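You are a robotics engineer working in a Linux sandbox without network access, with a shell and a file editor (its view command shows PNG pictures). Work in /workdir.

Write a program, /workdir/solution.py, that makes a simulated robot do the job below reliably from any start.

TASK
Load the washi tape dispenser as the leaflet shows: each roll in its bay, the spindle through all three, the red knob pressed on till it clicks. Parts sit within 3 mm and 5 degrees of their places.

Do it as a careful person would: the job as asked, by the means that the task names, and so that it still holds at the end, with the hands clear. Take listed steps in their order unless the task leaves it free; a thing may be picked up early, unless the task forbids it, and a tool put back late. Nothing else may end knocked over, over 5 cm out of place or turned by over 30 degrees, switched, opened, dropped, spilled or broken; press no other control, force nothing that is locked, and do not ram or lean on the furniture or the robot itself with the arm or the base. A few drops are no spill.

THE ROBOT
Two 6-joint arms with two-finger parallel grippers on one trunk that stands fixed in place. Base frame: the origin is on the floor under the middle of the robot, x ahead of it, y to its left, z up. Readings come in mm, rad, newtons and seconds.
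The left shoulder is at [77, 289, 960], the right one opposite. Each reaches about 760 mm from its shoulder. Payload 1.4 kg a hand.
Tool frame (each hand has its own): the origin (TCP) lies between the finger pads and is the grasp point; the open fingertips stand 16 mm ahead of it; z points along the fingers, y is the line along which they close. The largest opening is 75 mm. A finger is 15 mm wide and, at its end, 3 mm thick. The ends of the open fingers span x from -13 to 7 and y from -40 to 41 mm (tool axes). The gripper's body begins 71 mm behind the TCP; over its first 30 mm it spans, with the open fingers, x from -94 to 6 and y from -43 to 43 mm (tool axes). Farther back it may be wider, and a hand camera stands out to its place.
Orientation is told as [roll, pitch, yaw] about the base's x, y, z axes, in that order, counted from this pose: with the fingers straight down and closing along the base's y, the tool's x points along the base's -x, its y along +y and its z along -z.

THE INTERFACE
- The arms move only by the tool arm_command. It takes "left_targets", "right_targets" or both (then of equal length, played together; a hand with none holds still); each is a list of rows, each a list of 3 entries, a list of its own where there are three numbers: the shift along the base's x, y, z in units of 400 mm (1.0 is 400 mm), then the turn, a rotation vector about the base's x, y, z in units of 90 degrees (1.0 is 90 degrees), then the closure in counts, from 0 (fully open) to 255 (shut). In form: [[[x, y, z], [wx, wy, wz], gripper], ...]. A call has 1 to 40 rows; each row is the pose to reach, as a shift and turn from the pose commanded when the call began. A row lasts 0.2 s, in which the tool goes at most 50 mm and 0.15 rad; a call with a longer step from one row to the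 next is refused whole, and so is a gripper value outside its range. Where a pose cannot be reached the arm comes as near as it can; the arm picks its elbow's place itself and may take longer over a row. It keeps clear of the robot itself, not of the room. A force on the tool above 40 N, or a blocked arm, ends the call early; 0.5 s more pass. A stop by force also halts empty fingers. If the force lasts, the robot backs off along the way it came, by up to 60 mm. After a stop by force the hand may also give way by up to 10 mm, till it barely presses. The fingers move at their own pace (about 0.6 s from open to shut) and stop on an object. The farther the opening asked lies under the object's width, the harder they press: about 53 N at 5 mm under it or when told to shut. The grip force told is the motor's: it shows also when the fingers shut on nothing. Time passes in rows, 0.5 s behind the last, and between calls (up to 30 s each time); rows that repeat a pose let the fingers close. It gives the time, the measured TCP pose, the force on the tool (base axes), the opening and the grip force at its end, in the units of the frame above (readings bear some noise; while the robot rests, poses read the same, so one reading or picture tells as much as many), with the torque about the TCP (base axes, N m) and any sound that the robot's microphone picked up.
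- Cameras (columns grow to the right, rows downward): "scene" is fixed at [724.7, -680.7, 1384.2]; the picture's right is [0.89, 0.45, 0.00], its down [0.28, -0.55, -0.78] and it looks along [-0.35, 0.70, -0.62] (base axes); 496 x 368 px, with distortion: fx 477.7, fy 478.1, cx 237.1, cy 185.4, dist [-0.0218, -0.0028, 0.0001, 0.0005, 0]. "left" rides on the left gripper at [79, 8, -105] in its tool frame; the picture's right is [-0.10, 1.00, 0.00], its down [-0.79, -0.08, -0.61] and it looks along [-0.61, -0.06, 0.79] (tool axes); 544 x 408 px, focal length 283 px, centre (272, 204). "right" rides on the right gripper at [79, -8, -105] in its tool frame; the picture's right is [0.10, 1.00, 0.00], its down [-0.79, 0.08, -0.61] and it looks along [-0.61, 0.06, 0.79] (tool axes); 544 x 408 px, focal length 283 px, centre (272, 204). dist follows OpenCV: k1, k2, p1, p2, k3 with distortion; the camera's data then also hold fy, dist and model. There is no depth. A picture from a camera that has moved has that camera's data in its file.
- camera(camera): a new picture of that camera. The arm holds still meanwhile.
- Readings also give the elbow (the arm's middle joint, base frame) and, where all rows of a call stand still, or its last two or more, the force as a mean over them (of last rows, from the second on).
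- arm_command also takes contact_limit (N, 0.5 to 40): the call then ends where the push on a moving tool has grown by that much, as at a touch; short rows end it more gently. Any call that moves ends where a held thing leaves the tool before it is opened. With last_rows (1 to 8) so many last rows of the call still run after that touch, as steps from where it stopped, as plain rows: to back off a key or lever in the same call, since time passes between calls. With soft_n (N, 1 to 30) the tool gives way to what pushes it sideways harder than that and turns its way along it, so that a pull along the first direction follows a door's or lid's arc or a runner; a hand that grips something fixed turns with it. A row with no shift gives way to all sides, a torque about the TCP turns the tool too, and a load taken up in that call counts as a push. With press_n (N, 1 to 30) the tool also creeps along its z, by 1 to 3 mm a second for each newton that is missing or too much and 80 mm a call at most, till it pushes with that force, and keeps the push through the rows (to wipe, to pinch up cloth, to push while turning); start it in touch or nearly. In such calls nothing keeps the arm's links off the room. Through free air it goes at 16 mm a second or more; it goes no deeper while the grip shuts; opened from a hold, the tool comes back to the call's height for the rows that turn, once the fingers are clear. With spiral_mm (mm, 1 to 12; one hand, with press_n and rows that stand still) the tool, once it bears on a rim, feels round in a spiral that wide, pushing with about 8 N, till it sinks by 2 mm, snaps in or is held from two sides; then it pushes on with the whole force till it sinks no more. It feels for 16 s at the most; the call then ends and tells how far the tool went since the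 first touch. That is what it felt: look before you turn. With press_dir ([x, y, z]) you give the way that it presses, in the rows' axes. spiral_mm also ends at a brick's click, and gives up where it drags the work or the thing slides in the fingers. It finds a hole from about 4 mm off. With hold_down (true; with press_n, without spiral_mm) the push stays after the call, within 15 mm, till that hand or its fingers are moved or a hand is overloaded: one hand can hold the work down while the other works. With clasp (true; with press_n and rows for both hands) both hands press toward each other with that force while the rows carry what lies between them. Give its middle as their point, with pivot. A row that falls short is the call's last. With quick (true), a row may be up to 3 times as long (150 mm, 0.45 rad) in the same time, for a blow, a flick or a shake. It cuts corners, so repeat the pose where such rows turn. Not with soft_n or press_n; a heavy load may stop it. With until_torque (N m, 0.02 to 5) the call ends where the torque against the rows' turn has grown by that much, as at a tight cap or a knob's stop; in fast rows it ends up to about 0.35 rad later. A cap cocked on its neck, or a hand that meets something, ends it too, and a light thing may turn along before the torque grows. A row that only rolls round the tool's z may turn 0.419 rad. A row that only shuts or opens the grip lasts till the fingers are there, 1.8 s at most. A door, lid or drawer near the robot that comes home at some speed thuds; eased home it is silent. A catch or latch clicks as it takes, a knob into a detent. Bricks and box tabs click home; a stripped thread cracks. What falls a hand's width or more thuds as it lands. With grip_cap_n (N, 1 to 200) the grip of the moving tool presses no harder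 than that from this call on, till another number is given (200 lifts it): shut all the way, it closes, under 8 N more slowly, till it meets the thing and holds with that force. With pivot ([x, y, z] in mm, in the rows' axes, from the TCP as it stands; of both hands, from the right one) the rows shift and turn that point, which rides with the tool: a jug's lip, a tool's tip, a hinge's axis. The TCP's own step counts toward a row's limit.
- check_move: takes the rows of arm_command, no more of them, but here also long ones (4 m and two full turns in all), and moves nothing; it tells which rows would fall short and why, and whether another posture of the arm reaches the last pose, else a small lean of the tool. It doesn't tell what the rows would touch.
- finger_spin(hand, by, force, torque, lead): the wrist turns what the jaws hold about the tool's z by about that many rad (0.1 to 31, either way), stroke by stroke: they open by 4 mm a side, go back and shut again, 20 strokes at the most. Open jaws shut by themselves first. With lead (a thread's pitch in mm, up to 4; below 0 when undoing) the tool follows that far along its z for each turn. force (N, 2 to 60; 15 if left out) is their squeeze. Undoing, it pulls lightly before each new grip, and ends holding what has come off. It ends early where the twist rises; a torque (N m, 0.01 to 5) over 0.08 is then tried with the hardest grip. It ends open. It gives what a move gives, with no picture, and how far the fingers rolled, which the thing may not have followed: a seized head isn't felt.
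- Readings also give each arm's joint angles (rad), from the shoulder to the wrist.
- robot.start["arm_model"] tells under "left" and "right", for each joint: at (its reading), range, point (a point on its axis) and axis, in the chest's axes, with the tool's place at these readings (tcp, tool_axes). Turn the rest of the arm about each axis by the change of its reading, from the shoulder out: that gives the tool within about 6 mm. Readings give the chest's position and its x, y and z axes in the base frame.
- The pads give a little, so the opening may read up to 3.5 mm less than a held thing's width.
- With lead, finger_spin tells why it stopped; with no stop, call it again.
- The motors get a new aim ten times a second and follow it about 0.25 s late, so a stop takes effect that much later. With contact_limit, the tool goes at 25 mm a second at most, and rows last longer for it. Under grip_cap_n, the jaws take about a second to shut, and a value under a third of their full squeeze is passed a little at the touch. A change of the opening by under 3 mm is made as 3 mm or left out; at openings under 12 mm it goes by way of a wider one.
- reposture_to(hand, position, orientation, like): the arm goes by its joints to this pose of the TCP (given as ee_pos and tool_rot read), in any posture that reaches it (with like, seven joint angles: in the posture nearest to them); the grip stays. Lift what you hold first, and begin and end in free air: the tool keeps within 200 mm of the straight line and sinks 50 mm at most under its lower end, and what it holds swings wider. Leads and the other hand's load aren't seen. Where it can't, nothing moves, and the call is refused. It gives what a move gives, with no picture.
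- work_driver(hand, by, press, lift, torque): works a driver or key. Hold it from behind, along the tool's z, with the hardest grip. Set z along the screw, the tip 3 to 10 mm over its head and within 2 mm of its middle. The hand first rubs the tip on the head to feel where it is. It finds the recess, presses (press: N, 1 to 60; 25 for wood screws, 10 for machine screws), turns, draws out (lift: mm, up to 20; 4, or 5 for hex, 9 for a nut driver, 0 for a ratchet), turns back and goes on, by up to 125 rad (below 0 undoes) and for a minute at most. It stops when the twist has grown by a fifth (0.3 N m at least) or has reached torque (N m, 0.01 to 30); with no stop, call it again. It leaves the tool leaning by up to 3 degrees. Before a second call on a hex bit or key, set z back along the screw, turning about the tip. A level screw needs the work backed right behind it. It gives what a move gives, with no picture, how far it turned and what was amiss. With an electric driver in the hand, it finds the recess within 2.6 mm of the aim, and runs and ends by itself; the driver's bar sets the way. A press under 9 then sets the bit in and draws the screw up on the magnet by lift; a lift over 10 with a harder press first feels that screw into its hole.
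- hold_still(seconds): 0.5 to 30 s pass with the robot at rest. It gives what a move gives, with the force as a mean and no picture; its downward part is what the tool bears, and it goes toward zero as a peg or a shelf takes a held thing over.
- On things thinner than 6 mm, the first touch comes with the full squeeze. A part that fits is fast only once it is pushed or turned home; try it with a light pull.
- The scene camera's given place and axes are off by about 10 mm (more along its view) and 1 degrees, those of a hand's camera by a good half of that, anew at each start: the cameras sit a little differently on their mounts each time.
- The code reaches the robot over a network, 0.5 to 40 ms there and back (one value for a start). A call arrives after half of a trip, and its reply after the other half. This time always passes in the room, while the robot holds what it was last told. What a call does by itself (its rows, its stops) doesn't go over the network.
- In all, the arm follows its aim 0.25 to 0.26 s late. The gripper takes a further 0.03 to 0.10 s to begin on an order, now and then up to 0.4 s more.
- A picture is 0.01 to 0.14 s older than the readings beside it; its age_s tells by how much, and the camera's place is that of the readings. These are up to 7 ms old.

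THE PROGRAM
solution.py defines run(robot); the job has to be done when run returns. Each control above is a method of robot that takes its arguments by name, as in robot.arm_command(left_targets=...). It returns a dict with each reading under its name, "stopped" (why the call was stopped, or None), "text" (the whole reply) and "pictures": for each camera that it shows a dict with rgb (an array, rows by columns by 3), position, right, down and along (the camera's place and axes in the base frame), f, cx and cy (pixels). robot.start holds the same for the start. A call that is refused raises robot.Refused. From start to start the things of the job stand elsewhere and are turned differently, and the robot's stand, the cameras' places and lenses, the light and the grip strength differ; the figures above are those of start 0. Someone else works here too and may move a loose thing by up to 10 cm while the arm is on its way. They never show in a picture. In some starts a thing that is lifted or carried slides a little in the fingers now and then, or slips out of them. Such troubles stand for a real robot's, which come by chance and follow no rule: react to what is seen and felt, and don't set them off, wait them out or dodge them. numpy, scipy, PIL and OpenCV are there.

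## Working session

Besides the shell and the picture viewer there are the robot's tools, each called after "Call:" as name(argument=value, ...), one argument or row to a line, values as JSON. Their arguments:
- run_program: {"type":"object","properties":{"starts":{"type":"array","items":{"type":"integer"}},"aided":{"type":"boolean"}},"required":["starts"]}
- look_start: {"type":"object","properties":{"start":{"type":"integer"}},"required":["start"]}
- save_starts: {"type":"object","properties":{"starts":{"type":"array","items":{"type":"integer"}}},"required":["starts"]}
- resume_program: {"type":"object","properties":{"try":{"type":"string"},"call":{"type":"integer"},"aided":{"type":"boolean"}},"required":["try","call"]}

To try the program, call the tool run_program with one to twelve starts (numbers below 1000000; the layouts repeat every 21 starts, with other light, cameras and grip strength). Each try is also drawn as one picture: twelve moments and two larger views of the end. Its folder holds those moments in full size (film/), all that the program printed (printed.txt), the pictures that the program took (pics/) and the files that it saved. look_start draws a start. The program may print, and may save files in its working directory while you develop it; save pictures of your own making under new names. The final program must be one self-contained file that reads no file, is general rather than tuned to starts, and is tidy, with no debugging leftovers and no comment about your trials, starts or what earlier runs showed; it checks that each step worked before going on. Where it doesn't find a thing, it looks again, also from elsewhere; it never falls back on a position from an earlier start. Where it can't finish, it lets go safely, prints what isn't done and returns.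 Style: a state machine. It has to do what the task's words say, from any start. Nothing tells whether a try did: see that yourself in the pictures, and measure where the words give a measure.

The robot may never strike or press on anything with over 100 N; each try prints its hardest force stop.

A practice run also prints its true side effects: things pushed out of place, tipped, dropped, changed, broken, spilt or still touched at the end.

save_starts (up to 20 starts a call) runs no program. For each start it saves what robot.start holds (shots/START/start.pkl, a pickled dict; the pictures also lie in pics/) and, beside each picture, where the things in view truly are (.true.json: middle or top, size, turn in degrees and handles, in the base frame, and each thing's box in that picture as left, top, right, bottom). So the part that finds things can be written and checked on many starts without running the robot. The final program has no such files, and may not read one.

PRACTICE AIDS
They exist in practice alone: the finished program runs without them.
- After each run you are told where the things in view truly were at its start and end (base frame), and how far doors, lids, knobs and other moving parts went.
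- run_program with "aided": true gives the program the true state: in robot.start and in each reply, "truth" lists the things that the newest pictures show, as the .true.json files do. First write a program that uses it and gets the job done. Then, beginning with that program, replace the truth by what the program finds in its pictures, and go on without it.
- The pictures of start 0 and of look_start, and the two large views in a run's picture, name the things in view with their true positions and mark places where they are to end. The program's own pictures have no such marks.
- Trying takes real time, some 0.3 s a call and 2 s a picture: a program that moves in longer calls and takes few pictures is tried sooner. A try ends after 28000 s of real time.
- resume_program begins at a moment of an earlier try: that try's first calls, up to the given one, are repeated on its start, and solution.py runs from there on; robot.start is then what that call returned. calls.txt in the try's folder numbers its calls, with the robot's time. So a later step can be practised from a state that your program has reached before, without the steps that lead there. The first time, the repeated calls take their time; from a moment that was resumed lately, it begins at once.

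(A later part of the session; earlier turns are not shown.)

```bash
cd /workdir && cat src/a_geom.py src/b_arm.py
```

```text
from collections import Counter
from contextlib import suppress
from dataclasses import dataclass

import cv2
import numpy as np
from scipy.sparse.csgraph import dijkstra
from scipy.spatial import ConvexHull
from scipy.spatial.distance import cdist
from scipy.spatial.transform import Rotation

DEG = np.pi / 180
HANDS = ("left", "right")
UP = np.array([0.0, 0.0, 1.0])
FINGERS_DOWN = np.diag([-1.0, 1.0, -1.0])


# ---------------------------------------------------------------- geometry

def unit(v):
    v = np.asarray(v, float)
    return v / np.linalg.norm(v)


def wrap(angle):
    return (angle + np.pi) % (2 * np.pi) - np.pi


def rot(vector):
    return cv2.Rodrigues(np.asarray(vector, float))[0]


def rotvec(R):
    return Rotation.from_matrix(R).as_rotvec()


def about(axis, angle):
    """Rotations about axis 0, 1 or 2; the angle may be an array."""
    angle = np.asarray(angle, float)
    i, j = (axis + 1) % 3, (axis + 2) % 3
    R = np.zeros(angle.shape + (3, 3))
    R[..., axis, axis] = 1
    R[..., i, i] = R[..., j, j] = np.cos(angle)
    R[..., j, i] = np.sin(angle)
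    R[..., i, j] = -R[..., j, i]
    return R


def pose(R=np.eye(3), p=(0, 0, 0)):
    R, p = np.asarray(R, float), np.asarray(p, float)
    M = np.zeros(np.broadcast_shapes(R.shape[:-2], p.shape[:-1]) + (4, 4))
    M[..., :3, :3], M[..., :3, 3], M[..., 3, 3] = R, p, 1
    return M


def shift(x, y, z):
    return pose(p=(x, y, z))


def inv(M):
    Rt = np.swapaxes(M[..., :3, :3], -1, -2)
    return pose(Rt, -(Rt @ M[..., :3, 3:])[..., 0])


def apply(M, points):
    return np.asarray(points, float) @ np.swapaxes(M[..., :3, :3], -1, -2) + M[..., None, :3, 3]


def twist(d):
    return pose(rot(d[3:]), d[:3])


def untwist(M):
    return np.r_[M[:3, 3], rotvec(M[:3, :3])]


def gap(A, B):
    """Distance and angle between two poses."""
    d = untwist(inv(A) @ B)
    return np.linalg.norm(d[:3]), np.linalg.norm(d[3:])


def heading(M):
    return np.arctan2(M[..., 1, 0], M[..., 0, 0])


def line(A, B, step, turn=0.1):
    """Poses on the straight way from A (left out) to B."""
    w, d = rotvec(B[:3, :3] @ A[:3, :3].T), B[:3, 3] - A[:3, 3]
    n = max(1, int(np.ceil(max(np.linalg.norm(d) / step, np.linalg.norm(w) / turn))))
    return np.array([pose(rot(w * t) @ A[:3, :3], A[:3, 3] + d * t) for t in np.arange(1, n + 1) / n])


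def circle(radius, n, first=0.0, last=None):
    t = np.linspace(first, first + 2 * np.pi if last is None else last, n, endpoint=last is not None)
    return radius * np.c_[np.cos(t), np.sin(t)]


def circling(A, B, radius, nod, turns=2):
    """Poses from A to B that circle round the straight way, while their x nods round it too."""
    t = np.arange(1, 12 * turns + 1) / (12 * turns)
    rounds = np.sqrt(np.sin(np.pi * t).clip(min=0))[:, None] * np.tile(circle(1, 12), (turns, 1))
    return [A @ twist(untwist(inv(A) @ B) * k) @ twist([0, *radius * c, 0, *nod * c]) for k, c in zip(t, rounds)]


def above(tool, height):
    """The tool's pose lifted as steeply as it can be without a shift across the fingers."""
    return pose(p=height * unit(UP - tool[:3, 1] * tool[2, 1])) @ tool


def between(at, marks, rows):
    """Rows of numbers, interpolated."""
    return np.array([np.interp(at, marks, column) for column in np.transpose(rows)]).T


def spun(M, y):
    """The pose turned about its x till its y lies as near as it can to this direction."""
    z = unit(np.cross(M[:3, 0], y))
    return pose(np.c_[M[:3, 0], np.cross(z, M[:3, 0]), z], M[:3, 3])


def hand_turn(azimuth, tilt, roll=0.0):
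    """Tool rotation whose camera faces `azimuth`. A positive tilt lowers the camera's side of the
    hand, a negative one the far side; roll leans the hand about the level line along `azimuth`."""
    return about(2, azimuth) @ about(0, roll) @ about(1, -np.asarray(tilt, float)) @ FINGERS_DOWN


# ---------------------------------------------------------------- arms

ROW = 0.2                                   # seconds
FAST, SLOW, GENTLE = 130.0, 45.0, 14.0      # mm/s


def closure_for(width):
    return int(round(255 * (1 - np.clip(width, 0, 75) / 75)))


class Stopped(Exception):
    """A move ended early."""


class Arm:
    """Kinematics of one arm, its estimated errors and what its joints' friction has shown."""

    JOINTS = [0, 1, 3, 4, 5, 6]
    FRICTION = np.array([3.5, 12.5, 10.5, 10, 6, 5]) * 1e-3     # half the dead band, rad
    STIFFNESS = np.array([80, 80, 80, 10, 10, 10]) * 1e3        # N mm/rad
    WORKSPACE = shift(500, 0, 750)

    def __init__(self, start, hand):
        model = start["arm_model"][hand]
        self.hand, self.side = hand, 1 if hand == "left" else -1
        chest = pose(np.array(start["chest axes"]).T, start["chest position"])
        point = apply(chest, np.array(model["point"])[self.JOINTS])
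        tcp = apply(chest, [model["tcp"]])[0]
        self.limits = np.array(model["range"])[self.JOINTS]
        at = np.array(model["at"])[self.JOINTS]
        self.base = np.r_[point[0, :2], point[1, 2]]
        plane = (point - self.base) @ about(2, -self.side * at[0])
        self.shoulder = plane[1, 0]
        self.upper = np.linalg.norm(plane[2] - plane[1])
        fore = (plane[3] - plane[2]) @ about(1, at[1] + at[2])
        self.fore, self.bend = np.hypot(fore[0], fore[2]), np.arctan2(fore[0], fore[2])
        along = about(1, at[1:4].sum() - np.pi)[:, 2]
        self.neck = (plane[3] - plane[4]) @ along
        wrist = point[3] - about(2, -self.side * at[0]) @ along * self.neck
        self.offset = np.array(model["tool_axes"]) @ chest[:3, :3].T @ (tcp - wrist)

        self.error = np.zeros(18)                           # joint zeros, base, tool
        self.friction, self.bias = self.FRICTION, np.zeros(6)   # half width and middle of the dead band
        self.push, self.push_point = np.zeros(3), np.zeros(3)   # force in the base's axes, at a point of the tool
        self.closure = 0
        self.read(start)
        self.aim = self.q.copy()
        self.mount = self.given_mount = inv(self.reading) @ picture_pose(start["pictures"][hand])

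    def read(self, reply):
        h = self.hand
        R = Rotation.from_euler("xyz", reply[h + "_tool_rot"]).as_matrix() @ FINGERS_DOWN
        self.reading = pose(R, reply[h + "_ee_pos"])
        self.q = self.motor_joints(self.reading)
        self.width = reply[h + "_gripper_width"]
        self.force = np.array(reply[h + "_wrist_force"])

    def links(self, q):
        """Elbow, end of the forearm, wrist and tool pose at these joint angles."""
        q = np.asarray(q)
        yaw, pitch = about(2, -self.side * q[..., 0]), q[..., 1:4].sum(-1) - np.pi

        def leaning(angle):
            return (yaw @ about(1, angle))[..., 2]
        elbow = self.base + yaw[..., 0] * self.shoulder + leaning(q[..., 1]) * self.upper
        end = elbow + leaning(q[..., 1] + q[..., 2] + self.bend) * self.fore
        wrist = end - leaning(pitch) * self.neck
        R = (yaw @ about(1, pitch) @ about(0, self.side * (q[..., 4] - np.pi / 2))
             @ about(2, self.side * q[..., 5]) @ FINGERS_DOWN)
        return elbow, end, wrist, pose(R, wrist + R @ self.offset)

    def motor_pose(self, q):
        return self.links(q)[3]

    def motor_joints(self, M):
        """Joint angles for tool poses as the motors tell them; beyond reach the elbow is out of range."""
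        wrist = M[..., :3, 3] - M[..., :3, :3] @ self.offset - self.base
        yaw = np.arctan2(wrist[..., 1], wrist[..., 0])
        R = about(2, -yaw) @ M[..., :3, :3] @ FINGERS_DOWN
        pitch = np.arctan2(R[..., 0, 2], R[..., 2, 2])
        x = np.hypot(wrist[..., 0], wrist[..., 1]) - self.shoulder + self.neck * np.sin(pitch)
        z = wrist[..., 2] + self.neck * np.cos(pitch)
        c = (x * x + z * z - self.upper ** 2 - self.fore ** 2) / (2 * self.upper * self.fore)
        knee = np.arccos(np.clip(c, -1, 1))
        q2 = np.arctan2(x, z) - np.arctan2(self.fore * np.sin(knee), self.upper + self.fore * np.cos(knee))
        q3 = knee - self.bend - np.maximum(c - 1, 0)
        q5 = np.pi / 2 - self.side * np.arcsin(np.clip(R[..., 1, 2], -1, 1))
        q6 = self.side * np.arctan2(R[..., 1, 0], R[..., 1, 1])
        return np.stack([-self.side * yaw, q2, q3, wrap(pitch + np.pi - q2 - q3), q5, q6], -1)

    def frames(self, error):
        return self.WORKSPACE @ twist(error[6:12]) @ inv(self.WORKSPACE), twist(error[12:])

    def tool(self, q=None, error=None):
        """Where the hand truly is at these motor angles."""
        error = self.error if error is None else error
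        base, tip = self.frames(error)
        return base @ self.motor_pose((self.q if q is None else q) + error[:6]) @ tip

    def joints(self, M):
        base, tip = self.frames(self.error)
        return self.motor_joints(inv(base) @ M @ inv(tip)) - self.error[:6]

    def room(self, q):
        """How far the joints keep from their limits and from the outstretched arm, in rad."""
        low = np.maximum(self.limits[:, 0], [-9, -9, 0.55, -9, 0.3, -9])
        high = np.minimum(self.limits[:, 1], [9, 9, 9, 9, np.pi - 0.3, 9])
        return np.minimum(q - low, high - q).min(-1)

    def strain(self, q, push, point):
        """How far the commands have to lead the joints for this point of the tool to push with this force."""
        places = apply(self.motor_pose(q[..., None, :] + 1e-5 * np.eye(7, 6)), [point])[..., 0, :]
        work = (places * push[..., None, :]).sum(-1)
        return (work[..., :6] - work[..., 6:]) / 1e-5 / self.STIFFNESS

    def timed(self, path):
        """The path from the present posture on, and the length up to each of its points in mm."""
        path = np.vstack([self.q, path])
        steps = np.maximum(np.linalg.norm(np.diff(self.motor_pose(path)[:, :3, 3], axis=0), axis=1),
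                           170 * np.abs(np.diff(path, axis=0)).max(1))
        return path, np.r_[0, np.cumsum(steps + 1e-6)]

    def aims(self, path, push):
        """Commands that make the joints follow the path. Each leads its joint by the dead band, and the
        last lies in the middle of the band, where the joint stops creeping. Also tells how each last moved."""
        at, way, out = self.q, np.zeros(6), []
        for q, force in zip(path, np.linspace(self.push, push, len(path) + 1)[1:]):
            moves = np.abs(q - at) > 5e-4
            way, at = np.where(moves, np.sign(q - at), way), np.where(moves, q, at)
            rest = at + self.bias + (self.strain(at, force, self.push_point) if force.any() else 0)
            out.append(rest + way * self.friction)
        self.push = push
        return out + [out[-1]] * 2 + [rest], way

    def learn(self, goal, way, far):
        """Note how far behind their goal the joints came to rest."""
        miss = (goal - self.q).clip(-0.02, 0.02) * np.abs(way)
        self.bias = self.bias + miss * 0.3
        self.friction = (self.friction + way * miss * (0.1 if far else 0.2)).clip(0.5 * self.FRICTION, 1.6 * self.FRICTION)


class Body:
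    """Moves the arms by their joints."""

    def __init__(self, robot):
        self.robot = robot
        self.arms = self.left, self.right = [Arm(robot.start, h) for h in HANDS]
        self.heard = ""

    def other(self, arm):
        return self.right if arm is self.left else self.left

    def send(self, aims):
        """Play joint commands, given for one arm or both."""
        count = max(map(len, aims.values()))
        aims = {arm: np.array([arm.aim, *aims.get(arm, [arm.aim] * count)]) for arm in self.arms}
        steps = np.max([[max(d / 45, w / 0.135) for d, w in map(gap, M[:-1], M[1:])]
                        for M in (arm.motor_pose(a) for arm, a in aims.items())], 0)
        times = np.concatenate([i + np.arange(1, n + 1) / n for i, n in enumerate(steps.astype(int) + 1)])
        for first in range(0, len(times), 40):
            rows, ends = {}, {}
            for arm, a in aims.items():
                q = between(times[first:first + 40], np.arange(len(a)), a)
                M, now = arm.motor_pose(q), arm.motor_pose(arm.aim)
                shifts, turns = (M[:, :3, 3] - now[:3, 3]) / 400, rotvec(M[:, :3, :3] @ now[:3, :3].T) / (np.pi / 2)
                rows[arm.hand + "_targets"] = [[s, w, arm.closure] for s, w in zip(shifts.tolist(), turns.tolist())]
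                ends[arm] = q[-1]
            reply = self.robot.arm_command(**rows)
            self.heard += "".join(row for row in reply["text"].splitlines() if row.startswith("heard"))
            for arm in self.arms:
                arm.read(reply)
                arm.aim, arm.push = (arm.q, np.zeros(3)) if reply["stopped"] else (ends[arm], arm.push)
            if reply["stopped"]:
                raise Stopped(reply["stopped"])

    def follow(self, paths, speed, pushes=None, rows=1, free=True):
        """Take one arm or both along paths of joint angles, at this mean speed in mm/s. The force
        that a hand pushes with changes evenly to its new value. Only free moves are learnt from."""
        timed = {arm: arm.timed(path) for arm, path in paths.items()}
        rows = max(rows, int(max(length[-1] for _, length in timed.values()) / speed / ROW) + 1)
        t = np.arange(1, rows + 1) / rows
        share = t - 0.1 * np.sin(2 * np.pi * t)
        plans = {arm: arm.aims(between(share * length[-1], length, path), (pushes or {}).get(arm, arm.push))
                 for arm, (path, length) in timed.items()}
        self.send({arm: aims for arm, (aims, _) in plans.items()})
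        for arm, (path, length) in timed.items():
            #D LOG.append(('follow',arm.hand,path[0],path[-1],arm.q,plans[arm][1],arm.bias.copy(),arm.friction.copy(),length[-1],speed,free,arm.push))
            if free and gap(arm.reading, arm.motor_pose(path[-1]))[0] < 7:
                arm.learn(path[-1], plans[arm][1], length[-1] > 15)

    def bear(self, pushes):
        """Change the forces that the hands push with, where they are."""
        self.follow({arm: [arm.q] for arm in pushes}, GENTLE, pushes, rows=5, free=False)

    def surge(self, gain):
        """Have both hands push so many times harder for a moment."""
        pulse = (gain - 1) * np.array([0.5, 1, 1, 0.5, 0])
        self.send({arm: arm.aim + np.outer(pulse, arm.strain(arm.q, arm.push, arm.push_point)) for arm in self.arms})

    def set_fingers(self, arm, width):
        arm.closure = closure_for(width)
        self.send({arm: [arm.aim] * 2})
```

```bash
cd /workdir && cat src/c_solid.py src/d_view.py
```

```text
# ---------------------------------------------------------------- shapes

class Solid:
    """Convex pieces, with points along their edges to match against pictures."""

    def __init__(self):
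        self.corners, self.planes = [], []
        self.edges = np.zeros((0, 14))      # point, tangent, normals of both faces, sharpness, weight
        self.faces = np.zeros((0, 6))       # point, normal

    def add(self, corners, weight=1.0, step=2.5):
        corners = np.asarray(corners, float)
        hull = ConvexHull(corners)
        self.corners.append(corners)
        self.planes.append(np.unique(hull.equations.round(4), axis=0))
        normals, rows = hull.equations[:, :3], []
        for (i, k), j in np.ndenumerate(hull.neighbors):
            bend = normals[i] @ normals[j]
            if weight and j > i and bend < 0.99999:
                a, b = corners[np.delete(hull.simplices[i], k)]
                length = np.linalg.norm(b - a)
                n = int(length / step) + 1
                rows += [[*(a + (b - a) * (t + 0.5) / n), *(b - a) / length, *normals[i], *normals[j],
                          bend < 0.6, weight * length / n] for t in range(n)]
        self.edges = np.vstack([self.edges, *rows])
        triangles, dice = corners[hull.simplices], np.random.default_rng(0)
        areas = np.linalg.norm(np.cross(triangles[:, 1] - triangles[:, 0], triangles[:, 2] - triangles[:, 0]), axis=1)
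        picks = dice.choice(len(areas), int(weight * min(hull.area / 25, 250)), p=areas / areas.sum())
        points = (dice.dirichlet([1, 1, 1], len(picks))[..., None] * triangles[picks]).sum(1)
        self.faces = np.vstack([self.faces, np.c_[points, normals[picks]]])
        return self

    def block(self, x, y, z, weight=1.0):
        return self.add([(a, b, c) for a in x for b in y for c in z], weight)

    def prism(self, x, outline, weight=1.0):
        return self.add([(a, b, c) for a in x for b, c in outline], weight)

    def lathe(self, profile, weight=1.0):
        return self.add([(x, *p) for x, r in profile for p in circle(r, 32)], weight)

    def ring(self, x, facing, radius, centre=(0, 0), weight=1.0):
        """A circle drawn on a face that looks along x."""
        n = int(2.5 * radius)
        rows = [[x, *(centre + radius * p), 0, -p[1], p[0], facing, 0, 0, facing, 0, 0, 1, weight * 2.5]
                for p in circle(1, n)]
        self.edges = np.vstack([self.edges, rows])
        return self

    def hides(self, eye, points, margin=-0.15):
        """Which points lie in or behind the solid, seen from the eye."""
        hidden = np.zeros(len(points), bool)
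        for planes in self.planes:
            rate = (points - eye) @ planes[:, :3].T + 1e-9
            t = (margin - planes[:, :3] @ eye - planes[:, 3]) / rate
            hidden |= np.where(rate > 0, t, 1).min(1).clip(max=1) > np.where(rate < 0, t, 0).max(1).clip(min=0)
        return hidden

    def distance(self, points):
        """Distance of the points from the solid, never too high; negative inside."""
        corners = np.vstack(self.corners)
        out = np.maximum(corners.min(0) - points, points - corners.max(0)).max(-1)
        near = out < 70
        out[near] = np.min([(points[near] @ p[:, :3].T + p[:, 3]).max(1) for p in self.planes], 0)
        return out

    def skin(self, eye):
        """Points on the faces that the eye sees."""
        points = self.faces[((eye - self.faces[:, :3]) * self.faces[:, 3:]).sum(1) > 0, :3]
        return points[~self.hides(eye, points)]

    def visible(self, eye):
        """The edges that the eye sees. Those that merge with the outline at a grazing angle weigh less."""
        e, rays = self.edges.copy(), eye - self.edges[:, :3]
        low, high = np.sort([(rays * e[:, k:k + 3]).sum(1) for k in (6, 9)], 0) / np.linalg.norm(rays, axis=1)
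        e[:, 13] *= np.where(low > 0, e[:, 12] * (5 * low).clip(max=1), high > 0)
        e = e[e[:, 13] > 0]
        return e[~self.hides(eye, e[:, :3])]


# The stand's frame lies on the table under its middle; x runs along the spindle from the knob's
# side to the head's side, and the cutter is at -y. A part's x is its axis; the knob's points to its mouth.
AXIS = np.array([9.0, 43.0])
INNER, OUTER = 38.5, 50.5                   # faces of the uprights
ROLL_RADIUS = 24.0
ROLLS = {"teal": (21.0, -27.0), "pink": (16.0, -2.5), "yellow": (26.0, 24.5)}   # width, middle of the bay
KNOB_RADIUS, KNOB_LENGTH = 14.0, 18.0
HEAD_RADIUS, HEAD_LENGTH, SHAFT_RADIUS, SHAFT_LENGTH, PIN_RADIUS, PIN_LENGTH = 14.0, 16.0, 7.0, 103.5, 4.5, 10.5
REST_HEIGHT = 24.0


def stand_solid():
    s = Solid().block((-66, 66), (-48.9, 48.9), (6.1, 14)).block((-50.4, 50.4), (-45.8, -36.4), (31.3, 34.1))
    arch = AXIS + np.vstack([[(y, z) for y in (-27.8, 27.8) for z in (-29, -26)], circle(21, 18, 0.24, np.pi - 0.24)])
    for k in (-1, 1):
        s.prism((k * INNER, k * OUTER), arch).block((k * 39, k * 49), (-45, -37), (14, 31.3))
        s.ring(k * INNER, -k, 9.3, AXIS, 0.5).ring(k * OUTER, k, 9.3, AXIS, 0.5)
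        s.prism((-INNER - 1, INNER + 1), AXIS + [(0, -31), (k * 25, -31), (k * 25, -14.5), (k * 21, -14.5)], 0.5)
    for x in (-13.5, 8.5):
        s.add([(x + dx, AXIS[0] + dy, z) for dy in (-23.2, 23.2)
               for dx, z in ((-2, 13), (2, 13), (-2, 28), (2, 28), (0, 32))], 0.5)
    return s


def roll_solid(width, cores=(16.8, 15.0)):
    s = Solid().lathe([(-width / 2, ROLL_RADIUS), (width / 2, ROLL_RADIUS)])
    for k in (-1, 1):
        for radius in cores:
            s.ring(k * width / 2, k, radius, weight=0.7)
    return s


def knob_solid(c=1.6, d=0.8):
    r, x = KNOB_RADIUS, KNOB_LENGTH / 2
    return Solid().lathe([(-x, r - c), (c - x, r), (x - d, r), (x, r - d)]).ring(x, 1, 5.5)


def spindle_solid():
    """Its origin is the middle of the head, and x points to the pin."""
    x, r = HEAD_LENGTH / 2, HEAD_RADIUS
    end = x + SHAFT_LENGTH
    s = Solid().lathe([(-x, r - 1.5), (1.5 - x, r), (x - 1.5, r), (x, r - 1.5)])
    s.lathe([(x - 1, SHAFT_RADIUS), (end - 2.2, SHAFT_RADIUS), (end, SHAFT_RADIUS - 2.2)])
    return s.lathe([(end - 1, PIN_RADIUS), (end + PIN_LENGTH - 1, PIN_RADIUS), (end + PIN_LENGTH, PIN_RADIUS - 1)])


# A finger in the tool frame, from the tip up: front corner (x, z), back corner (x, z), thickness.
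FINGER = [((7, 16), (-6, 15), 2.5), ((7, -12), (-28, -11), 7), ((7, -28), (-40, -27), 13.5),
          ((7, -53), (-52, -43), 25), ((7, -62), (-52, -62), 25)]


def hand_solid(width):
    s, half = Solid(), width / 2
    for k in (-1, 1):
        for piece in (FINGER[:2], FINGER[1:3], FINGER[2:]):
            s.add([(x, k * (half + y), z) for *ends, thick in piece for x, z in ends for y in (0, thick)], 0)
    s.block((-95, 7), (-half - 35, half + 35), (-72, -61), 0).block((-94, 7), (-43, 43), (-101, -71), 0)
    return s.block((-76, -12), (-32, 32), (-200, -101), 0)


# The outline of the right hand's open fingers as its camera sees it: x, y from the pad, z.
FINGER_OUTLINES = [
    (1, [(-41.3, 23.9, -61.9), (7, 24.2, -61.7), (6.1, 25.1, -53.2), (6.4, 19.9, -41.6), (7.1, 13.4, -28.3),
         (7.2, 6.5, -12.1), (8.3, 1.1, 13.2), (4.8, 0.1, 16.9), (-6.3, -0.3, 14.8), (-28.4, 0.2, -11.4),
         (-52.3, 1, -42.9)]),
    (-1, [(4.1, 34.6, -73.2), (3.4, 34.9, -63), (6.9, 31.8, -63.3), (6.9, 13.7, -63.3)]),
    (-1, [(-40.8, -1, -34.7), (-27.3, -0.8, -11.7), (-4.8, -0.1, 15.3), (7.2, 0, 13.8), (6.5, -3, 15.5),
          (6.4, -7.6, -10.7), (7, -13, -24.9), (6.1, -24, -49.2), (4.6, -25.1, -67), (-52.8, -34.8, -60.8)]),
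    (0, [(-0.8, 19.9, -69.8), (-0.6, -3.1, -69.8)])]


def finger_outline(side, width):
    """Points on the outline of the fingers, and its direction there."""
    points, tangents = [], []
    for moves, corners in FINGER_OUTLINES:
        corners = (np.array(corners) + [0, moves * width / 2, 0]) * [1, -side, 1]
        for a, b in zip(corners[:-1], corners[1:]):
            n = int(np.linalg.norm(b - a) / 2.5) + 1
            points += [a + (b - a) * (t + 0.5) / n for t in range(n)]
            tangents += [-side * unit(b - a)] * n
    return np.array(points), np.array(tangents)


# ---------------------------------------------------------------- pictures

def picture_pose(picture):
    U, _, V = np.linalg.svd(np.array([picture["right"], picture["down"], picture["along"]]).T)
    return pose(U @ V, picture["position"])


# Ranges of hue, saturation and brightness, with the table taken as white.
COLOURS = {"stand": [(8, 34), (0.22, 1), (0, 0.65)], "teal": [(150, 195), (0.15, 1), (0.1, 9)],
           "pink": [(-35, 5), (0.13, 0.42), (0.35, 9)], "yellow": [(39, 68), (0.36, 1), (0.3, 9)],
           "spindle": [(26, 44), (0.2, 0.52), (0.55, 9)], "knob": [(-8, 14), (0.42, 1), (0.2, 9)],
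           "table": [(-99, 399), (-1, 0.13), (0.35, 9)]}
CELL = 4.0
GRID = np.moveaxis(np.mgrid[140:860:CELL, -520:520:CELL], 0, -1)    # the ground within reach


class View:
    """One picture of a hand's camera. Poses handed to it are in the camera's frame."""

    def __init__(self, picture, arm, arms=()):
        self.arm, self.width = arm, arm.width
        self.q = arm.motor_joints(picture_pose(picture) @ inv(arm.given_mount))
        self.postures = [(a, self.q if a is arm else a.q, a.width) for a in arms]
        self.f = np.array([picture["f"], picture.get("fy", picture["f"])])
        self.centre = np.array([picture["cx"], picture["cy"]]) - 0.5
        self.image = cv2.GaussianBlur(np.asarray(picture["rgb"], np.float32), (0, 0), 0.6)
        self.size = np.array(self.image.shape[1::-1])
        self.cache = {}

    def camera(self, error=None):
        return self.arm.tool(self.q, error) @ self.arm.mount

    def project(self, points):
        return points[..., :2] / np.maximum(points[..., 2:], 1) * self.f + self.centre

    def inside(self, uv, margin=3):
        return ((uv > margin) & (uv < self.size - 1 - margin)).all(-1)

    def sample(self, image, uv):
        return cv2.remap(image, np.asarray(uv, np.float32), None, cv2.INTER_LINEAR, borderMode=cv2.BORDER_REPLICATE)

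    def normals(self, points, tangents):
        """Pixels of edge points, the edges' normals there and the pixels to a millimetre along them."""
        uv = self.project(points)
        t = self.project(points + tangents) - uv
        scale = np.linalg.norm(t, axis=-1) + 1e-9
        return uv, t[..., ::-1] * [-1, 1] / scale[..., None], scale

    def sees(self, points, others):
        seen = (points[:, 2] > 25) & self.inside(self.project(points))
        for other, place, margin in others:
            back = inv(place)
            seen[seen] = ~other.hides(back[:3, 3], apply(back, points[seen]), margin)
        return seen

    def outline(self, solid, M, others):
        """The solid's edge points that are in sight, with pixels, normals and length in pixels."""
        edges = solid.visible(inv(M)[:3, 3])
        points = apply(M, edges[:, :3])
        seen = self.sees(points, others)
        edges = edges[seen]
        uv, normals, scale = self.normals(points[seen], edges[:, 3:6] @ M[:3, :3].T)
        return edges[:, :3], uv, normals, edges[:, 13] * scale

    def silhouette(self, solid, M):
        mask = np.zeros(self.image.shape[:2], np.uint8)
        for corners in solid.corners:
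            points = apply(M, corners)
            if points[:, 2].max() > 20:
                uv = self.project(np.c_[points[:, :2], points[:, 2].clip(min=5)]).clip(-2e4, 2e4)
                cv2.fillConvexPoly(mask, cv2.convexHull((uv * 8).astype(np.int32)), 1, shift=3)
        return mask

    def colour(self, name):
        """How much each pixel has the colour of this thing."""
        if "hsv" not in self.cache:
            soft = cv2.GaussianBlur(self.image, (0, 0), 0.7)
            glare = ((soft[..., :1] - 235) / 15).clip(0, 1)
            hsv = cv2.cvtColor(np.float32(soft / self.arm.white), cv2.COLOR_RGB2HSV)
            hsv[..., 0] = (hsv[..., 0] + 60) % 360 - 60
            self.cache["hsv"] = hsv, glare
        if name not in self.cache:
            (hsv, glare), (low, high) = self.cache["hsv"], np.float32(COLOURS[name]).T
            if name != "table":             # glare pales a colour and turns it toward yellow
                low, high = low * (1 - glare * np.float32([0, 0.4, 0])), high + glare * np.float32([25, 0, 0])
            depth = np.minimum(hsv - low, high - hsv) / np.float32([5, 0.06, 0.12])
            self.cache[name] = (depth.min(2) + 0.5).clip(0, 1)
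        return self.cache[name]

    def unclear(self):
        """How much each pixel is too bright or too dark to tell its colour."""
        hsv, glare = self.cache["hsv"]
        return np.maximum(glare[..., 0], (3 - 10 * hsv[..., 2]).clip(0, 1))

    def clear_of(self, others):
        mask = sum(self.silhouette(solid, M) for solid, M, _ in others)
        return np.float32(cv2.dilate(mask, np.ones((5, 5))) == 0)

    def at(self, image, points):
        """The image's values where these points of the room are seen, and zero outside it."""
        uv = self.project(apply(inv(self.camera()), points))
        return cv2.remap(image, np.float32(uv), None, cv2.INTER_LINEAR)

    def from_above(self, image, height):
        return self.at(image, np.dstack([GRID, np.full(GRID.shape[:2], height)]))

    def steps(self, uv, normals, reach, rising=False):
        """Places and strengths of the steps of colour along each normal."""
        offsets = np.arange(-reach - 1, reach + 1.1, 0.5)
        grid = uv[:, None] + offsets[:, None] * normals[:, None]
        along = normals[:, None, ::-1] * [1, -1]
        colours = sum(self.sample(self.image, grid + k * along) for k in (-1.2, 0, 1.2)) / 3
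        change = colours[:, 2:] - colours[:, :-2]
        size = change.mean(2).clip(min=0) * 1.7 if rising else np.linalg.norm(change, axis=2)
        a, b, c = size[:, :-2], size[:, 1:-1], size[:, 2:]
        peak = (b > a) & (b >= c)
        k = b / (3 + 0.05 * colours[:, 2:-2].mean(2))
        places = offsets[2:-2] + peak * 0.25 * (a - c) / np.minimum(a - 2 * b + c, -1e-6)
        return places, peak * k * k / (1 + k * k) * (0.5 + k.clip(max=6) / 12)

    def pull(self, M, points, uv, normals, length, steps, blur):
        """Least squares terms that draw the points of a thing at M to the steps, and how well they agree."""
        places, strength = steps
        seen = apply(M, points)
        miss = places - ((self.project(seen) - uv) * normals).sum(1)[:, None]
        near = strength * np.exp(-0.5 * (miss / blur) ** 2)
        total = near.sum(1)
        weight = total / (total + 0.25) * length / 5 / (blur ** 2 + 0.1)
        n = normals * self.f
        g = np.c_[n, -(n * seen[:, :2]).sum(1) / seen[:, 2]] / seen[:, 2:] @ M[:3, :3]
        J = np.c_[g, np.cross(points, g)]
        return (J.T @ (J * weight[:, None]), J.T @ (weight * (near * miss).sum(1) / (total + 1e-9)),
                near.max(1) @ length / length.sum())

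    def fit(self, solid, M, expected, spread, others, blurs):
        """Fit a solid's edges to the picture from pose M on; `spread` is the covariance of `expected`."""
        prior = np.linalg.inv(spread)
        for blur in blurs:
            points, uv, normals, length = self.outline(solid, M, others)
            if length.sum() < 20:
                return None
            steps = self.steps(uv, normals, int(2.5 * blur + 1.5))
            for _ in range(4):
                H, g, _ = self.pull(M, points, uv, normals, length, steps, blur)
                M = M @ twist(np.linalg.solve(H + prior, g + prior @ untwist(inv(M) @ expected)))
        return (M, *self.pull(M, points, uv, normals, length, steps, 0.8))

    def patch(self, thing, M, others):
        """Pixels of points on the thing's faces that are in sight."""
        points = apply(M, thing.solid.skin(inv(M)[:3, 3]))
        return self.project(points[self.sees(points, others)])

    def slide(self, thing, M, others, reach):
        """Slide a thing across the picture to where its edges and its colour meet the picture's best."""
        if "directions" not in self.cache:
            soft = cv2.GaussianBlur(self.image, (0, 0), 1.0)
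            gx, gy = (cv2.Sobel(soft, -1, k, 1 - k) / (16 + 0.24 * soft.mean(2, keepdims=True)) for k in (1, 0))
            maps = [((gx * float(c) + gy * float(s)) ** 2).sum(2) for c, s in circle(1, 16)[:8]]
            maps = [cv2.GaussianBlur(m / (1 + m), (0, 0), 1.3) for m in maps]
            self.cache["directions"] = [np.pad(m - 0.7 * o, 60) for m, o in zip(maps, maps[4:] + maps[:4])]
        _, uv, normals, length = self.outline(thing.solid, M, others)
        patch, reach = self.patch(thing, M, others), int(min(reach, 60))
        if length.sum() < 20 or len(patch) < 5:
            return 0, M

        def window(image, pixel):
            x, y = np.round(pixel).astype(int) + 60
            return image[y - reach:y + reach + 1, x - reach:x + reach + 1]
        ways = np.round(np.arctan2(normals[:, 1], normals[:, 0]) * 8 / np.pi).astype(int) % 8
        some, colour = range(0, len(uv), len(uv) // 200 + 1), np.pad(self.colour(thing.name), 60)
        total = sum(length[i] * window(self.cache["directions"][ways[i]], uv[i]) for i in some) / (length[some].sum() + 20)
        total *= 0.1 + np.mean([window(colour, p) for p in patch[::len(patch) // 60 + 1]], 0)
        best = np.array(np.unravel_index(total.argmax(), total.shape))[::-1] - reach
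        a, b = (unit([*(uv.mean(0) + d - self.centre) / self.f, 1]) for d in (0, best))
        return total.max(), pose(rot(np.cross(a, b))) @ M


def locate_camera(arm, views):
    """Find where the camera sits on the hand from the outline of the open fingers."""
    view, given = views[0], inv(arm.given_mount)
    points, tangents = finger_outline(arm.side, view.width)
    light = cv2.GaussianBlur(np.mean([np.log(v.image.mean(2) + 10) for v in views], 0), (0, 0), 2.5)
    grid = np.mgrid[-20:21:2, -20:21:2, -20:21:2].reshape(3, -1).T
    uv, normals, _ = view.normals(apply(given, points) + grid[:, None], tangents @ given[:3, :3].T)
    rise = (view.sample(light, uv + 4 * normals) - view.sample(light, uv - 4 * normals)).clip(-0.6, 0.6)
    M = shift(*grid[(rise * view.inside(uv)).mean(1).argmax()]) @ given
    prior = np.diag([0, 0, 0, 1, 1, 1]) * 10 / (0.6 * DEG) ** 2
    for blur in (4, 3, 2, 1.5, 1, 0.7, 0.7):
        uv, normals, scale = view.normals(apply(M, points), tangents @ M[:3, :3].T)
        terms = [v.pull(M, points, uv, normals, 2.5 * scale * view.inside(uv) / len(views),
                        v.steps(uv, normals, int(3 * blur + 1), rising=True), blur) for v in views]
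        H, g, agreement = (sum(t) for t in zip(*terms))
        M = M @ twist(np.linalg.solve(H + prior, g + prior @ untwist(inv(M) @ given)))
    arm.mount = inv(M)
    return agreement / len(views)
```

```bash
cd /workdir && cat src/e_world.py src/f_scene.py
```

```text
# ---------------------------------------------------------------- what is where

FLAT = pose(about(1, np.pi / 2))            # a part lying with its x downward


class Thing:
    def __init__(self, name, solid, slot):
        self.name, self.solid, self.slot = name, solid, slot
        self.parent = None                  # the table, an arm or the stand
        self.origin = None                  # pose in the parent's frame; None while it is not found
        self.handled = False


class Estimate:
    """Kalman filter over the errors of both arms, the table's height and the poses of the things."""

    ARM_SPREAD = np.r_[np.array([0.7, 0.7, 0.7, 2.5, 2, 3]) * DEG, 15, 8, 8, [0.6 * DEG] * 3]
    TIP_SPREAD = np.array([3.5, 8, 3.0])                    # of the fingertips' place as the arms stand at first
    PLAY = np.r_[[1.1] * 3, [0.4 * DEG] * 3]                # the part of an arm's error that changes as it moves
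    TABLE = 36

    def __init__(self, arms):
        self.arms = list(arms)
        solids = {"stand": stand_solid(), **{name: roll_solid(ROLLS[name][0]) for name in ROLLS},
                  "spindle": spindle_solid(), "knob": knob_solid()}
        self.things = {n: Thing(n, s, np.arange(6) + 37 + 6 * i) for i, (n, s) in enumerate(solids.items())}
        self.stand = self.things["stand"]
        self.x = np.zeros(37 + 6 * len(solids))
        self.x[self.TABLE] = 740
        self.P = np.diag(np.r_[np.tile(np.r_[self.ARM_SPREAD, self.PLAY], 2), 15, np.ones(6 * len(solids))] ** 2)
        self.slots = {arm: np.arange(18) + 18 * i for i, arm in enumerate(self.arms)}
        self.last_q = {arm: arm.q for arm in self.arms}
        for arm, k in self.slots.items():
            J = np.array([(arm.tool(error=e) - arm.tool())[:3, 3] / 1e-6 for e in 1e-6 * np.eye(18)]).T
            P = self.P[np.ix_(k, k)]
            self.P[np.ix_(k, k)] = np.linalg.inv(np.linalg.inv(P) + J.T @ np.diag(self.TIP_SPREAD ** -2) @ J)

    @property
    def table(self):
        return self.x[self.TABLE]

    def save(self):
        return self.x.copy(), self.P.copy(), dict(self.last_q), [(t.parent, t.origin) for t in self.things.values()]

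    def restore(self, state):
        self.x, self.P, self.last_q = state[0].copy(), state[1].copy(), dict(state[2])
        for thing, place in zip(self.things.values(), state[3]):
            thing.parent, thing.origin = place
        for arm in self.arms:
            arm.error = self.x[self.slots[arm]]

    def frame(self, parent, x):
        if parent is None:
            return shift(0, 0, x[self.TABLE])
        return parent.tool(error=x[self.slots[parent]]) if isinstance(parent, Arm) else self.pose(parent, x)

    def pose(self, thing, x=None):
        x = self.x if x is None else x
        return self.frame(thing.parent, x) @ thing.origin @ twist(x[thing.slot])

    def put(self, thing, M, shifts, turns, parent=None):
        """Set a thing's pose anew, with its uncertainty along and about the parent's axes."""
        thing.parent, thing.origin = parent, inv(self.frame(parent, self.x)) @ M
        self.x[thing.slot] = self.P[thing.slot] = self.P[:, thing.slot] = 0
        self.loosen(thing, shifts, turns)

    def lay(self, thing, M, shift_by, turn_by):
        self.put(thing, M, (shift_by, shift_by, 0.15), (0.1 * DEG, 0.1 * DEG, turn_by))

    def doubt(self, thing, shifts, turns):
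        R = np.kron(np.eye(2), thing.origin[:3, :3])
        return R.T @ np.diag(np.r_[shifts, turns] ** 2.0) @ R

    def loosen(self, thing, shifts, turns):
        self.P[np.ix_(thing.slot, thing.slot)] += self.doubt(thing, shifts, turns)

    def loosen_arm(self, arm):
        k = self.slots[arm]
        self.P[k, k] += np.r_[0.1 * self.ARM_SPREAD, 1.5 * self.PLAY] ** 2

    def age(self, arm, q):
        """Forget as much of the arm's play as it has moved."""
        keep = np.exp(-np.abs(q - self.last_q[arm]).max() / 0.6 - 0.01)
        k = self.slots[arm][12:]
        self.x[k] *= keep
        self.P[k] *= keep
        self.P[:, k] *= keep
        self.P[k, k] += (1 - keep ** 2) * self.PLAY ** 2
        self.last_q[arm], arm.error = q, self.x[self.slots[arm]]

    def expect(self, view, thing):
        """The thing's pose in the camera's frame and its derivative by the state."""
        def relative(x):
            return inv(view.camera(x[self.slots[view.arm]])) @ self.pose(thing, x)
        used, link = [self.TABLE, *self.slots[view.arm]], thing
        while isinstance(link, Thing):
            used, link = used + [*link.slot], link.parent
        M, J = relative(self.x), np.zeros((6, len(self.x)))
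        for i in {*used, *self.slots.get(link, [])}:
            D = inv(M) @ relative(self.x + 1e-6 * (np.arange(len(self.x)) == i))
            J[:, i] = np.array([*D[:3, 3], D[2, 1], D[0, 2], D[1, 0]]) / 1e-6
        return M, J

    def innovation(self, thing, expected, J, fit):
        """Gain terms of a fit, and how surprising it is."""
        M, H, g = fit[:3]
        ray = np.r_[inv(M)[:3, 3] * 0.005, 0, 0, 0]
        spin = 0.2 * DEG if thing is self.stand else 3.0
        floor = np.diag(np.r_[[np.linalg.norm(ray) / 5] * 3, spin, 0.2 * DEG, 0.2 * DEG] ** 2) + np.outer(ray, ray)
        residual = g + H @ untwist(inv(expected) @ M)
        soften = np.linalg.inv(np.eye(6) + H @ (J @ self.P @ J.T + floor))
        miss = np.linalg.solve(H + 1e-3 * np.diag([1, 1, 1, 300, 300, 300]), residual)
        return soften @ H, soften @ residual, miss @ soften @ H @ miss

    def update(self, thing, expected, J, fit):
        H, g, _ = self.innovation(thing, expected, J, fit)
        K = self.P @ J.T
        self.x += K @ g
        self.P -= K @ H @ K.T
        self.P = (self.P + self.P.T) / 2
        for other in self.things.values():
            if other.origin is not None:
                other.origin = other.origin @ twist(self.x[other.slot])
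                self.x[other.slot] = 0
        for arm in self.arms:
            arm.error = self.x[self.slots[arm]]


def resting_poses(name):
    """The ways in which a thing can lie on the table, at the origin; the usual one comes first."""
    def turned(count, M, full=2):
        return list(pose(about(2, np.arange(count) * full * np.pi / count)) @ M)
    if name == "stand":
        return [turned(24, np.eye(4))]
    if name == "spindle":
        middle = shift(-SHAFT_LENGTH / 2, 0, 0)
        lean = pose(about(1, (HEAD_RADIUS - SHAFT_RADIUS) / SHAFT_LENGTH))
        return [turned(36, shift(0, 0, REST_HEIGHT) @ middle), turned(24, middle @ shift(0, 0, HEAD_RADIUS) @ lean)]
    if name == "knob":
        up = shift(0, 0, KNOB_LENGTH / 2)
        return [[up @ FLAT], [up @ inv(FLAT)], turned(12, shift(0, 0, KNOB_RADIUS))]
    return [[shift(0, 0, ROLLS[name][0] / 2) @ FLAT], turned(6, shift(0, 0, ROLL_RADIUS), 1)]


def distance_from(cells):
    return CELL * cv2.distanceTransform(np.uint8(~cells), cv2.DIST_L2, 5).clip(max=250)


def look_up(cells, points):
    i, j = (((points[..., k] - GRID[0, 0, k]) / CELL + 0.5).astype(int).clip(0, cells.shape[k] - 1) for k in (0, 1))
    return cells[i, j]


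class Scene(Estimate):
    """Finds and follows the things in pictures, and maps the leaflet and the free table."""

    SIZES = {"stand": (120, 120), "spindle": (125, 15), "knob": (30, 30), **dict.fromkeys(ROLLS, (50, 50))}
    LEAN = np.tan(20 * DEG)                 # of the leaflet
    SEEN, SURE = 0.25, 0.42                 # least score of a fit that is expected, and of one that isn't
    FOUND = {"stand": 0.42, "spindle": 0.44, "knob": 0.55, **dict.fromkeys(ROLLS, 0.35)}    # in a search

    def __init__(self, arms):
        super().__init__(arms)
        self.leaflet = None                 # direction away from the robot, and the distance of its foot
        self.inland = np.full(GRID.shape[:2], 999.0)        # distance from the edge of the table
        self.open = np.full(GRID.shape[:2], 999.0)          # distance from things that aren't the job's
        self.hands = {}

    def known(self):
        return [t for t in self.things.values()
                if t.origin is not None and (t.parent is not self.stand or self.stand.origin is not None)]

    def covers(self, view, thing=None):
        """Everything else that may hide a thing in this view."""
        back, out = inv(view.camera()), []
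        for arm, q, width in view.postures:
            if round(width) not in self.hands:
                self.hands[round(width)] = hand_solid(round(width))
            margin = 0.3 if thing and thing.parent is arm else 1.2 if arm is view.arm else 2.5
            out.append((self.hands[round(width)], back @ arm.tool(q), margin))
        return out + [(t.solid, back @ self.pose(t), 0.0) for t in self.known() if t is not thing]

    def set_white(self, views):
        """The table is the least warm of the bright surfaces below the cameras."""
        for arm in self.arms:
            pixels = []
            for v in (v for v in views if v.arm is arm):
                clear = v.from_above(v.clear_of(self.covers(v)), self.table) > 0.99
                near = (np.abs(GRID - [480, 0]) < [180, 250]).all(-1)
                pixels.append(v.from_above(v.image, self.table)[clear & near])
            pixels = np.vstack(pixels)
            pixels = pixels[(pixels.mean(1) > np.percentile(pixels.mean(1), 30)) & (pixels.max(1) < 250)]
            order = np.argsort(pixels[:, 2] / pixels[:, 0])
            arm.white = np.median(pixels[order[int(0.75 * len(order)):int(0.95 * len(order))]], 0)

    def match(self, view, thing, start, expected, spread, others, blurs=(2.5, 1.7, 1.1, 0.8, 0.8)):
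        """Fit from this start; the score counts edges, colour and nearness to what is expected."""
        fit = view.fit(thing.solid, start, expected, spread + np.diag([1e-2] * 3 + [1e-6] * 3), others, blurs)
        if fit is None:
            return 0, None
        patch = view.patch(thing, fit[0], others)
        colours = np.maximum(view.colour(thing.name), 0.5 * view.unclear())
        colour = view.sample(colours, patch[None]).mean() if len(patch) > 4 else 0
        mask = view.silhouette(thing.solid, fit[0])
        around = cv2.dilate(mask, np.ones((11, 11))) > cv2.dilate(mask, np.ones((3, 3)))
        outside = view.colour(thing.name)[around].mean()
        return fit[3] - 0.4 * max(0, 0.65 - colour + outside), fit

    def track(self, view, thing, least=0.3):
        """Refine a thing's pose from a view and tell the score, or None if it should be out of sight."""
        self.age(view.arm, view.q)
        others = self.covers(view, thing)
        expected = inv(view.camera()) @ self.pose(thing)
        length = view.outline(thing.solid, expected, others)[3].sum()
        whole = thing.solid.visible(inv(expected)[:3, 3])[:, 13].sum() * view.f[0] / np.linalg.norm(expected[:3, 3])
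        if length < max(40, 0 if thing.name == "spindle" and thing.parent else 0.75 * least * whole):
            return None
        expected, J = self.expect(view, thing)
        nudge = self.nudge(thing)
        spread = J @ self.P @ J.T + self.doubt(thing, *nudge)
        reach = 2.5 * np.sqrt(np.trace(spread[:3, :3]) / 2) * view.f[0] / np.linalg.norm(expected[:3, 3])
        starts = expected, view.slide(thing, expected, others, min(reach, 40))[1]
        score, fit = max((self.match(view, thing, M, expected, spread, others) for M in starts),
                         key=lambda m: m[0] - 0.002 * min(self.innovation(thing, expected, J, m[1])[2], 50) if m[1] else -1)
        if score < self.SURE + 0.1 and thing.parent is None:
            wide = self.cast_about(view, thing, expected, 9 * spread, others)
            if wide[0] > max(self.SURE, score + 0.1):
                score, fit = wide
        if score < self.SEEN:
            return score
        before = self.P.copy()
        for _ in range(6 if score > self.SURE else 2):
            if self.innovation(thing, expected, J, fit)[2] < 20:
                self.update(thing, expected, J, fit)
                return score
            #D say('    loosen',thing.name,view.arm.hand,untwist(inv(expected)@fit[0])*[1,1,1,57,57,57])
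            self.loosen(thing, *nudge)
            self.loosen_arm(view.arm)
        self.P = before
        return 0

    def cast_about(self, view, thing, expected, spread, others):
        """The best fit a little way off what is expected, also nearer or farther."""
        far = np.linalg.norm(expected[:3, 3])
        slid = [view.slide(thing, pose(p=expected[:3, 3] * d / far) @ expected, others, 16 * view.f[0] / far)
                for d in (-16, -8, 0, 8, 16)]
        return max((self.match(view, thing, M, expected, spread, others, (4, 3, 2, 1.3, 0.8, 0.8))
                    for _, M in sorted(slid, key=lambda s: -s[0])[:2]), key=lambda m: m[0])

    def nudge(self, thing):
        """How far a thing may have slid unnoticed, along and about its parent's axes."""
        if thing.parent is None:
            rise = 2.5 if thing.name == "spindle" else 0.1
            return (3, 3, rise), (0.5 * rise * DEG, 0.5 * rise * DEG, 3 * DEG)
        if thing.parent is self.stand:
            return (1.5, 0.7, 0.7), (0, 1.5 * DEG, 1.5 * DEG)
        return (1.5, 0.2, 1.5), (0.5 * DEG, 3 * DEG, 0.5 * DEG)

    def before_leaflet(self, points):
        away, foot = self.leaflet
        return (foot + self.LEAN * (points[..., 2] - self.table) - points[..., :2] @ away) / np.hypot(1, self.LEAN)

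    def candidates(self, view, thing):
        """Spots on the table where a patch of the thing's colour and size is seen."""
        clear = view.clear_of(self.covers(view, thing))
        patch, table = (view.from_above(view.colour(n) * clear, self.table + 20) for n in (thing.name, "table"))
        length, width = np.array(self.SIZES[thing.name]) / CELL
        size, n = (length + width) / 2, int(length)
        cells, response = np.moveaxis(np.mgrid[-n:n + 1, -n:n + 1], 0, -1), 0
        for c, s in circle(1, 24)[:1 if length == width else 12]:
            u, v = cells @ [c, s] / length, cells @ [-s, c] / width
            core = (u * u + v * v < 0.3) if length == width else (np.abs(u) < 0.5) & (np.abs(v) < 0.5)
            rim = (cv2.dilate(np.uint8(core), np.ones((9, 9))) > 0) & ~core
            response = np.maximum(response, cv2.filter2D(patch, -1, core / core.sum() - 1.3 * rim / rim.sum()))
        response = response * (cv2.GaussianBlur(table, (0, 0), 0.3 * size + 3) / 0.25).clip(max=1) * (self.inland > -10)
        peaks = (response == cv2.dilate(response, np.ones((int(size),) * 2))) & (response > 0.08)
        return [(r, view, spot) for r, spot in zip(response[peaks], GRID[peaks])]

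    def guesses(self, thing, view, spot):
        """Fits of the thing, in each way that it can lie, at a spot of one view."""
        self.age(view.arm, view.q)
        others, back = self.covers(view, thing), inv(view.camera())
        reach = (0.2 * self.SIZES[thing.name][0] + 8) * view.f[0] / np.linalg.norm(apply(back, [[*spot, self.table]]))
        for poses in resting_poses(thing.name):
            slid = [(*view.slide(thing, back @ G, others, reach), G) for G in shift(*spot, self.table) @ poses]
            for _, start, guess in sorted(slid, key=lambda s: -s[0])[:1 + len(poses) // 8]:
                self.lay(thing, guess, 20, 12 * DEG)
                expected, J = self.expect(view, thing)
                score, fit = self.match(view, thing, start, expected, J @ self.P @ J.T, others, (4, 3, 2, 1.3, 0.8, 0.8))
                if score > self.FOUND[thing.name]:
                    seen, k = view.camera() @ fit[0], int(abs(guess[2, 0]) > 0.5)
                    yaw = np.arctan2(*seen[1::-1, k]) - np.arctan2(*guess[1::-1, k])
                    yield score, pose(about(2, yaw) @ guess[:3, :3], [*seen[:2, 3], guess[2, 3]]), view, fit

    def find(self, thing, views, tries=5):
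        """Search these views for a thing that may lie anywhere on the table."""
        spots = sorted((c for v in views for c in self.candidates(v, thing)), key=lambda c: -c[0])
        guesses = sorted((g for _, view, spot in spots[:tries] for g in self.guesses(thing, view, spot)),
                         key=lambda g: -g[0])
        thing.origin = None
        before, judged = self.save(), []
        for score, M, view, fit in guesses:
            if len(judged) > 4 or score < guesses[0][0] - 0.2:
                break
            if not any(np.abs((M - N)[:3, [0, 3]] / [0.2, 8]).max() < 1 for _, N, _ in judged):
                self.lay(thing, M, 20, 12 * DEG)
                self.age(view.arm, view.q)
                self.update(thing, *self.expect(view, thing), fit)
                scores = [score] + [s for v in views if v is not view for s in [self.track(v, thing, 0.6)] if s is not None]
                moved = not thing.handled and abs(M[2, 3] - self.table - resting_poses(thing.name)[0][0][2, 3]) > 4
                judged.append(((np.sum(scores) + 0.2) / (len(scores) + 0.5) - 0.05 * moved, M, self.save()))
                self.restore(before)
        score, _, state = max(judged, key=lambda j: j[0], default=(0, 0, 0))
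        #D say('find',thing.name,*['%.2f %s %s;'%(s,M[:3,3].round(),M[:3,0].round(1)) for s,M,_ in judged])
        if score > self.FOUND[thing.name]:
            self.restore(state)
        return thing.origin is not None

    def judge(self, thing, views, unseen=0):
        """Follow a thing through the views and tell how well they bear out its pose."""
        scores = [s for view in views for s in [self.track(view, thing, 0.45)] if s is not None]
        #D say('judge',thing.name,np.array(scores)*10)
        return (np.sum(scores) + 0.1) / (len(scores) + 0.5) if scores else unseen

    def find_in_stand(self, part, places, views):
        """Try these poses in the stand's frame for a part."""
        part.origin = None
        before, judged = self.save(), []
        for M in places:
            self.put(part, self.pose(self.stand) @ M, (2, 1, 1), (0, 1.5 * DEG, 1.5 * DEG), self.stand)
            judged.append((self.judge(part, views), self.save()))
            self.restore(before)
        score, state = max(judged, key=lambda j: j[0])
        if score > 0.35:
            self.restore(state)
        return part.origin is not None

    def find_again(self, thing, views):
        """Search for a thing on the table; if it isn't found, it stays where it was thought to be."""
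        before, thing.origin = self.save(), None
        if not self.find(thing, views):
            self.restore(before)

    def find_leaflet(self, views):
        """The leaning plane behind the stand on which the print agrees between the two cameras."""
        prints = []
        for v in views:
            clear, light = v.clear_of(self.covers(v)), np.log(v.image.mean(2) + 20)
            fine, coarse = (cv2.GaussianBlur(light * clear, (0, 0), s) / (cv2.GaussianBlur(clear, (0, 0), s) + 1e-3)
                            for s in (2, 9))
            prints.append((fine - coarse).clip(-0.25, 0.25) * clear)
        middle = self.pose(self.stand)[:2, 3]
        along, height = np.mgrid[-260:261:10, 20:280:10].reshape(2, -1)

        def best(angles, distances):
            scores = []
            for a in angles:
                away = distances[:, None] + height * self.LEAN
                flat = np.stack(np.broadcast_arrays(away, along, self.table + height), -1)
                points = apply(pose(about(2, a), [*middle, 0]), flat)
                left, right = (sum(v.at(p, points) for v, p in zip(views, prints) if v.arm is arm) for arm in self.arms)
                scores.append((left * right).sum(1))
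            i, j = np.unravel_index(np.argmax(scores), np.shape(scores))
            return angles[i], distances[j]
        angle, distance = best(np.arange(-80, 81, 4) * DEG, np.arange(30, 340, 8))
        angle, distance = best(angle + np.arange(-4, 5) * DEG, distance + np.arange(-10, 11, 2))
        away = np.array([np.cos(angle), np.sin(angle)])
        self.leaflet = away, middle @ away + distance

    def map_table(self, views):
        """The table is the plain grey area round the stand; what else stands on it is clutter."""
        grey = seen = 0
        for v in views:
            clear = v.clear_of(self.covers(v))
            soft = cv2.GaussianBlur(np.log(v.image.mean(2) + 20), (0, 0), 1)
            plain = np.hypot(cv2.Sobel(soft, -1, 1, 0), cv2.Sobel(soft, -1, 0, 1)) < 0.4
            grey = grey + v.from_above(v.colour("table") * plain * clear, self.table)
            seen = seen + v.from_above(clear, self.table)
        before = GRID @ self.leaflet[0] < self.leaflet[1]
        free = cv2.morphologyEx(np.uint8((grey > 0.45 * seen + 0.2) & before), cv2.MORPH_OPEN, np.ones((3, 3)))
        count, labels = cv2.connectedComponents(free)
        near = np.linalg.norm(GRID - self.pose(self.stand)[:2, 3], axis=2) < 250
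        sizes = np.bincount(labels[near & (free > 0)], minlength=count)
        cells = cv2.findNonZero(np.uint8(sizes[labels] > 0.15 * sizes.max()))
        top = cv2.fillConvexPoly(np.zeros_like(free), cv2.convexHull(cells), 1)
        self.inland = distance_from(top == 0) - distance_from(top > 0)
        self.open = distance_from((self.inland > 12) & (grey < 0.4 * seen) & (seen > 0.5))
        self.claim(self.known())

    def claim(self, things):
        """What was seen at the places of these things isn't clutter."""
        ground, clutter = np.dstack([GRID, np.full(GRID.shape[:2], self.table + 20)]), self.open == 0
        for thing in things:
            clutter &= thing.solid.distance(apply(inv(self.pose(thing)), ground)) > 32
        self.open = distance_from(cv2.morphologyEx(np.uint8(clutter), cv2.MORPH_OPEN, np.ones((3, 3))) > 0)
```

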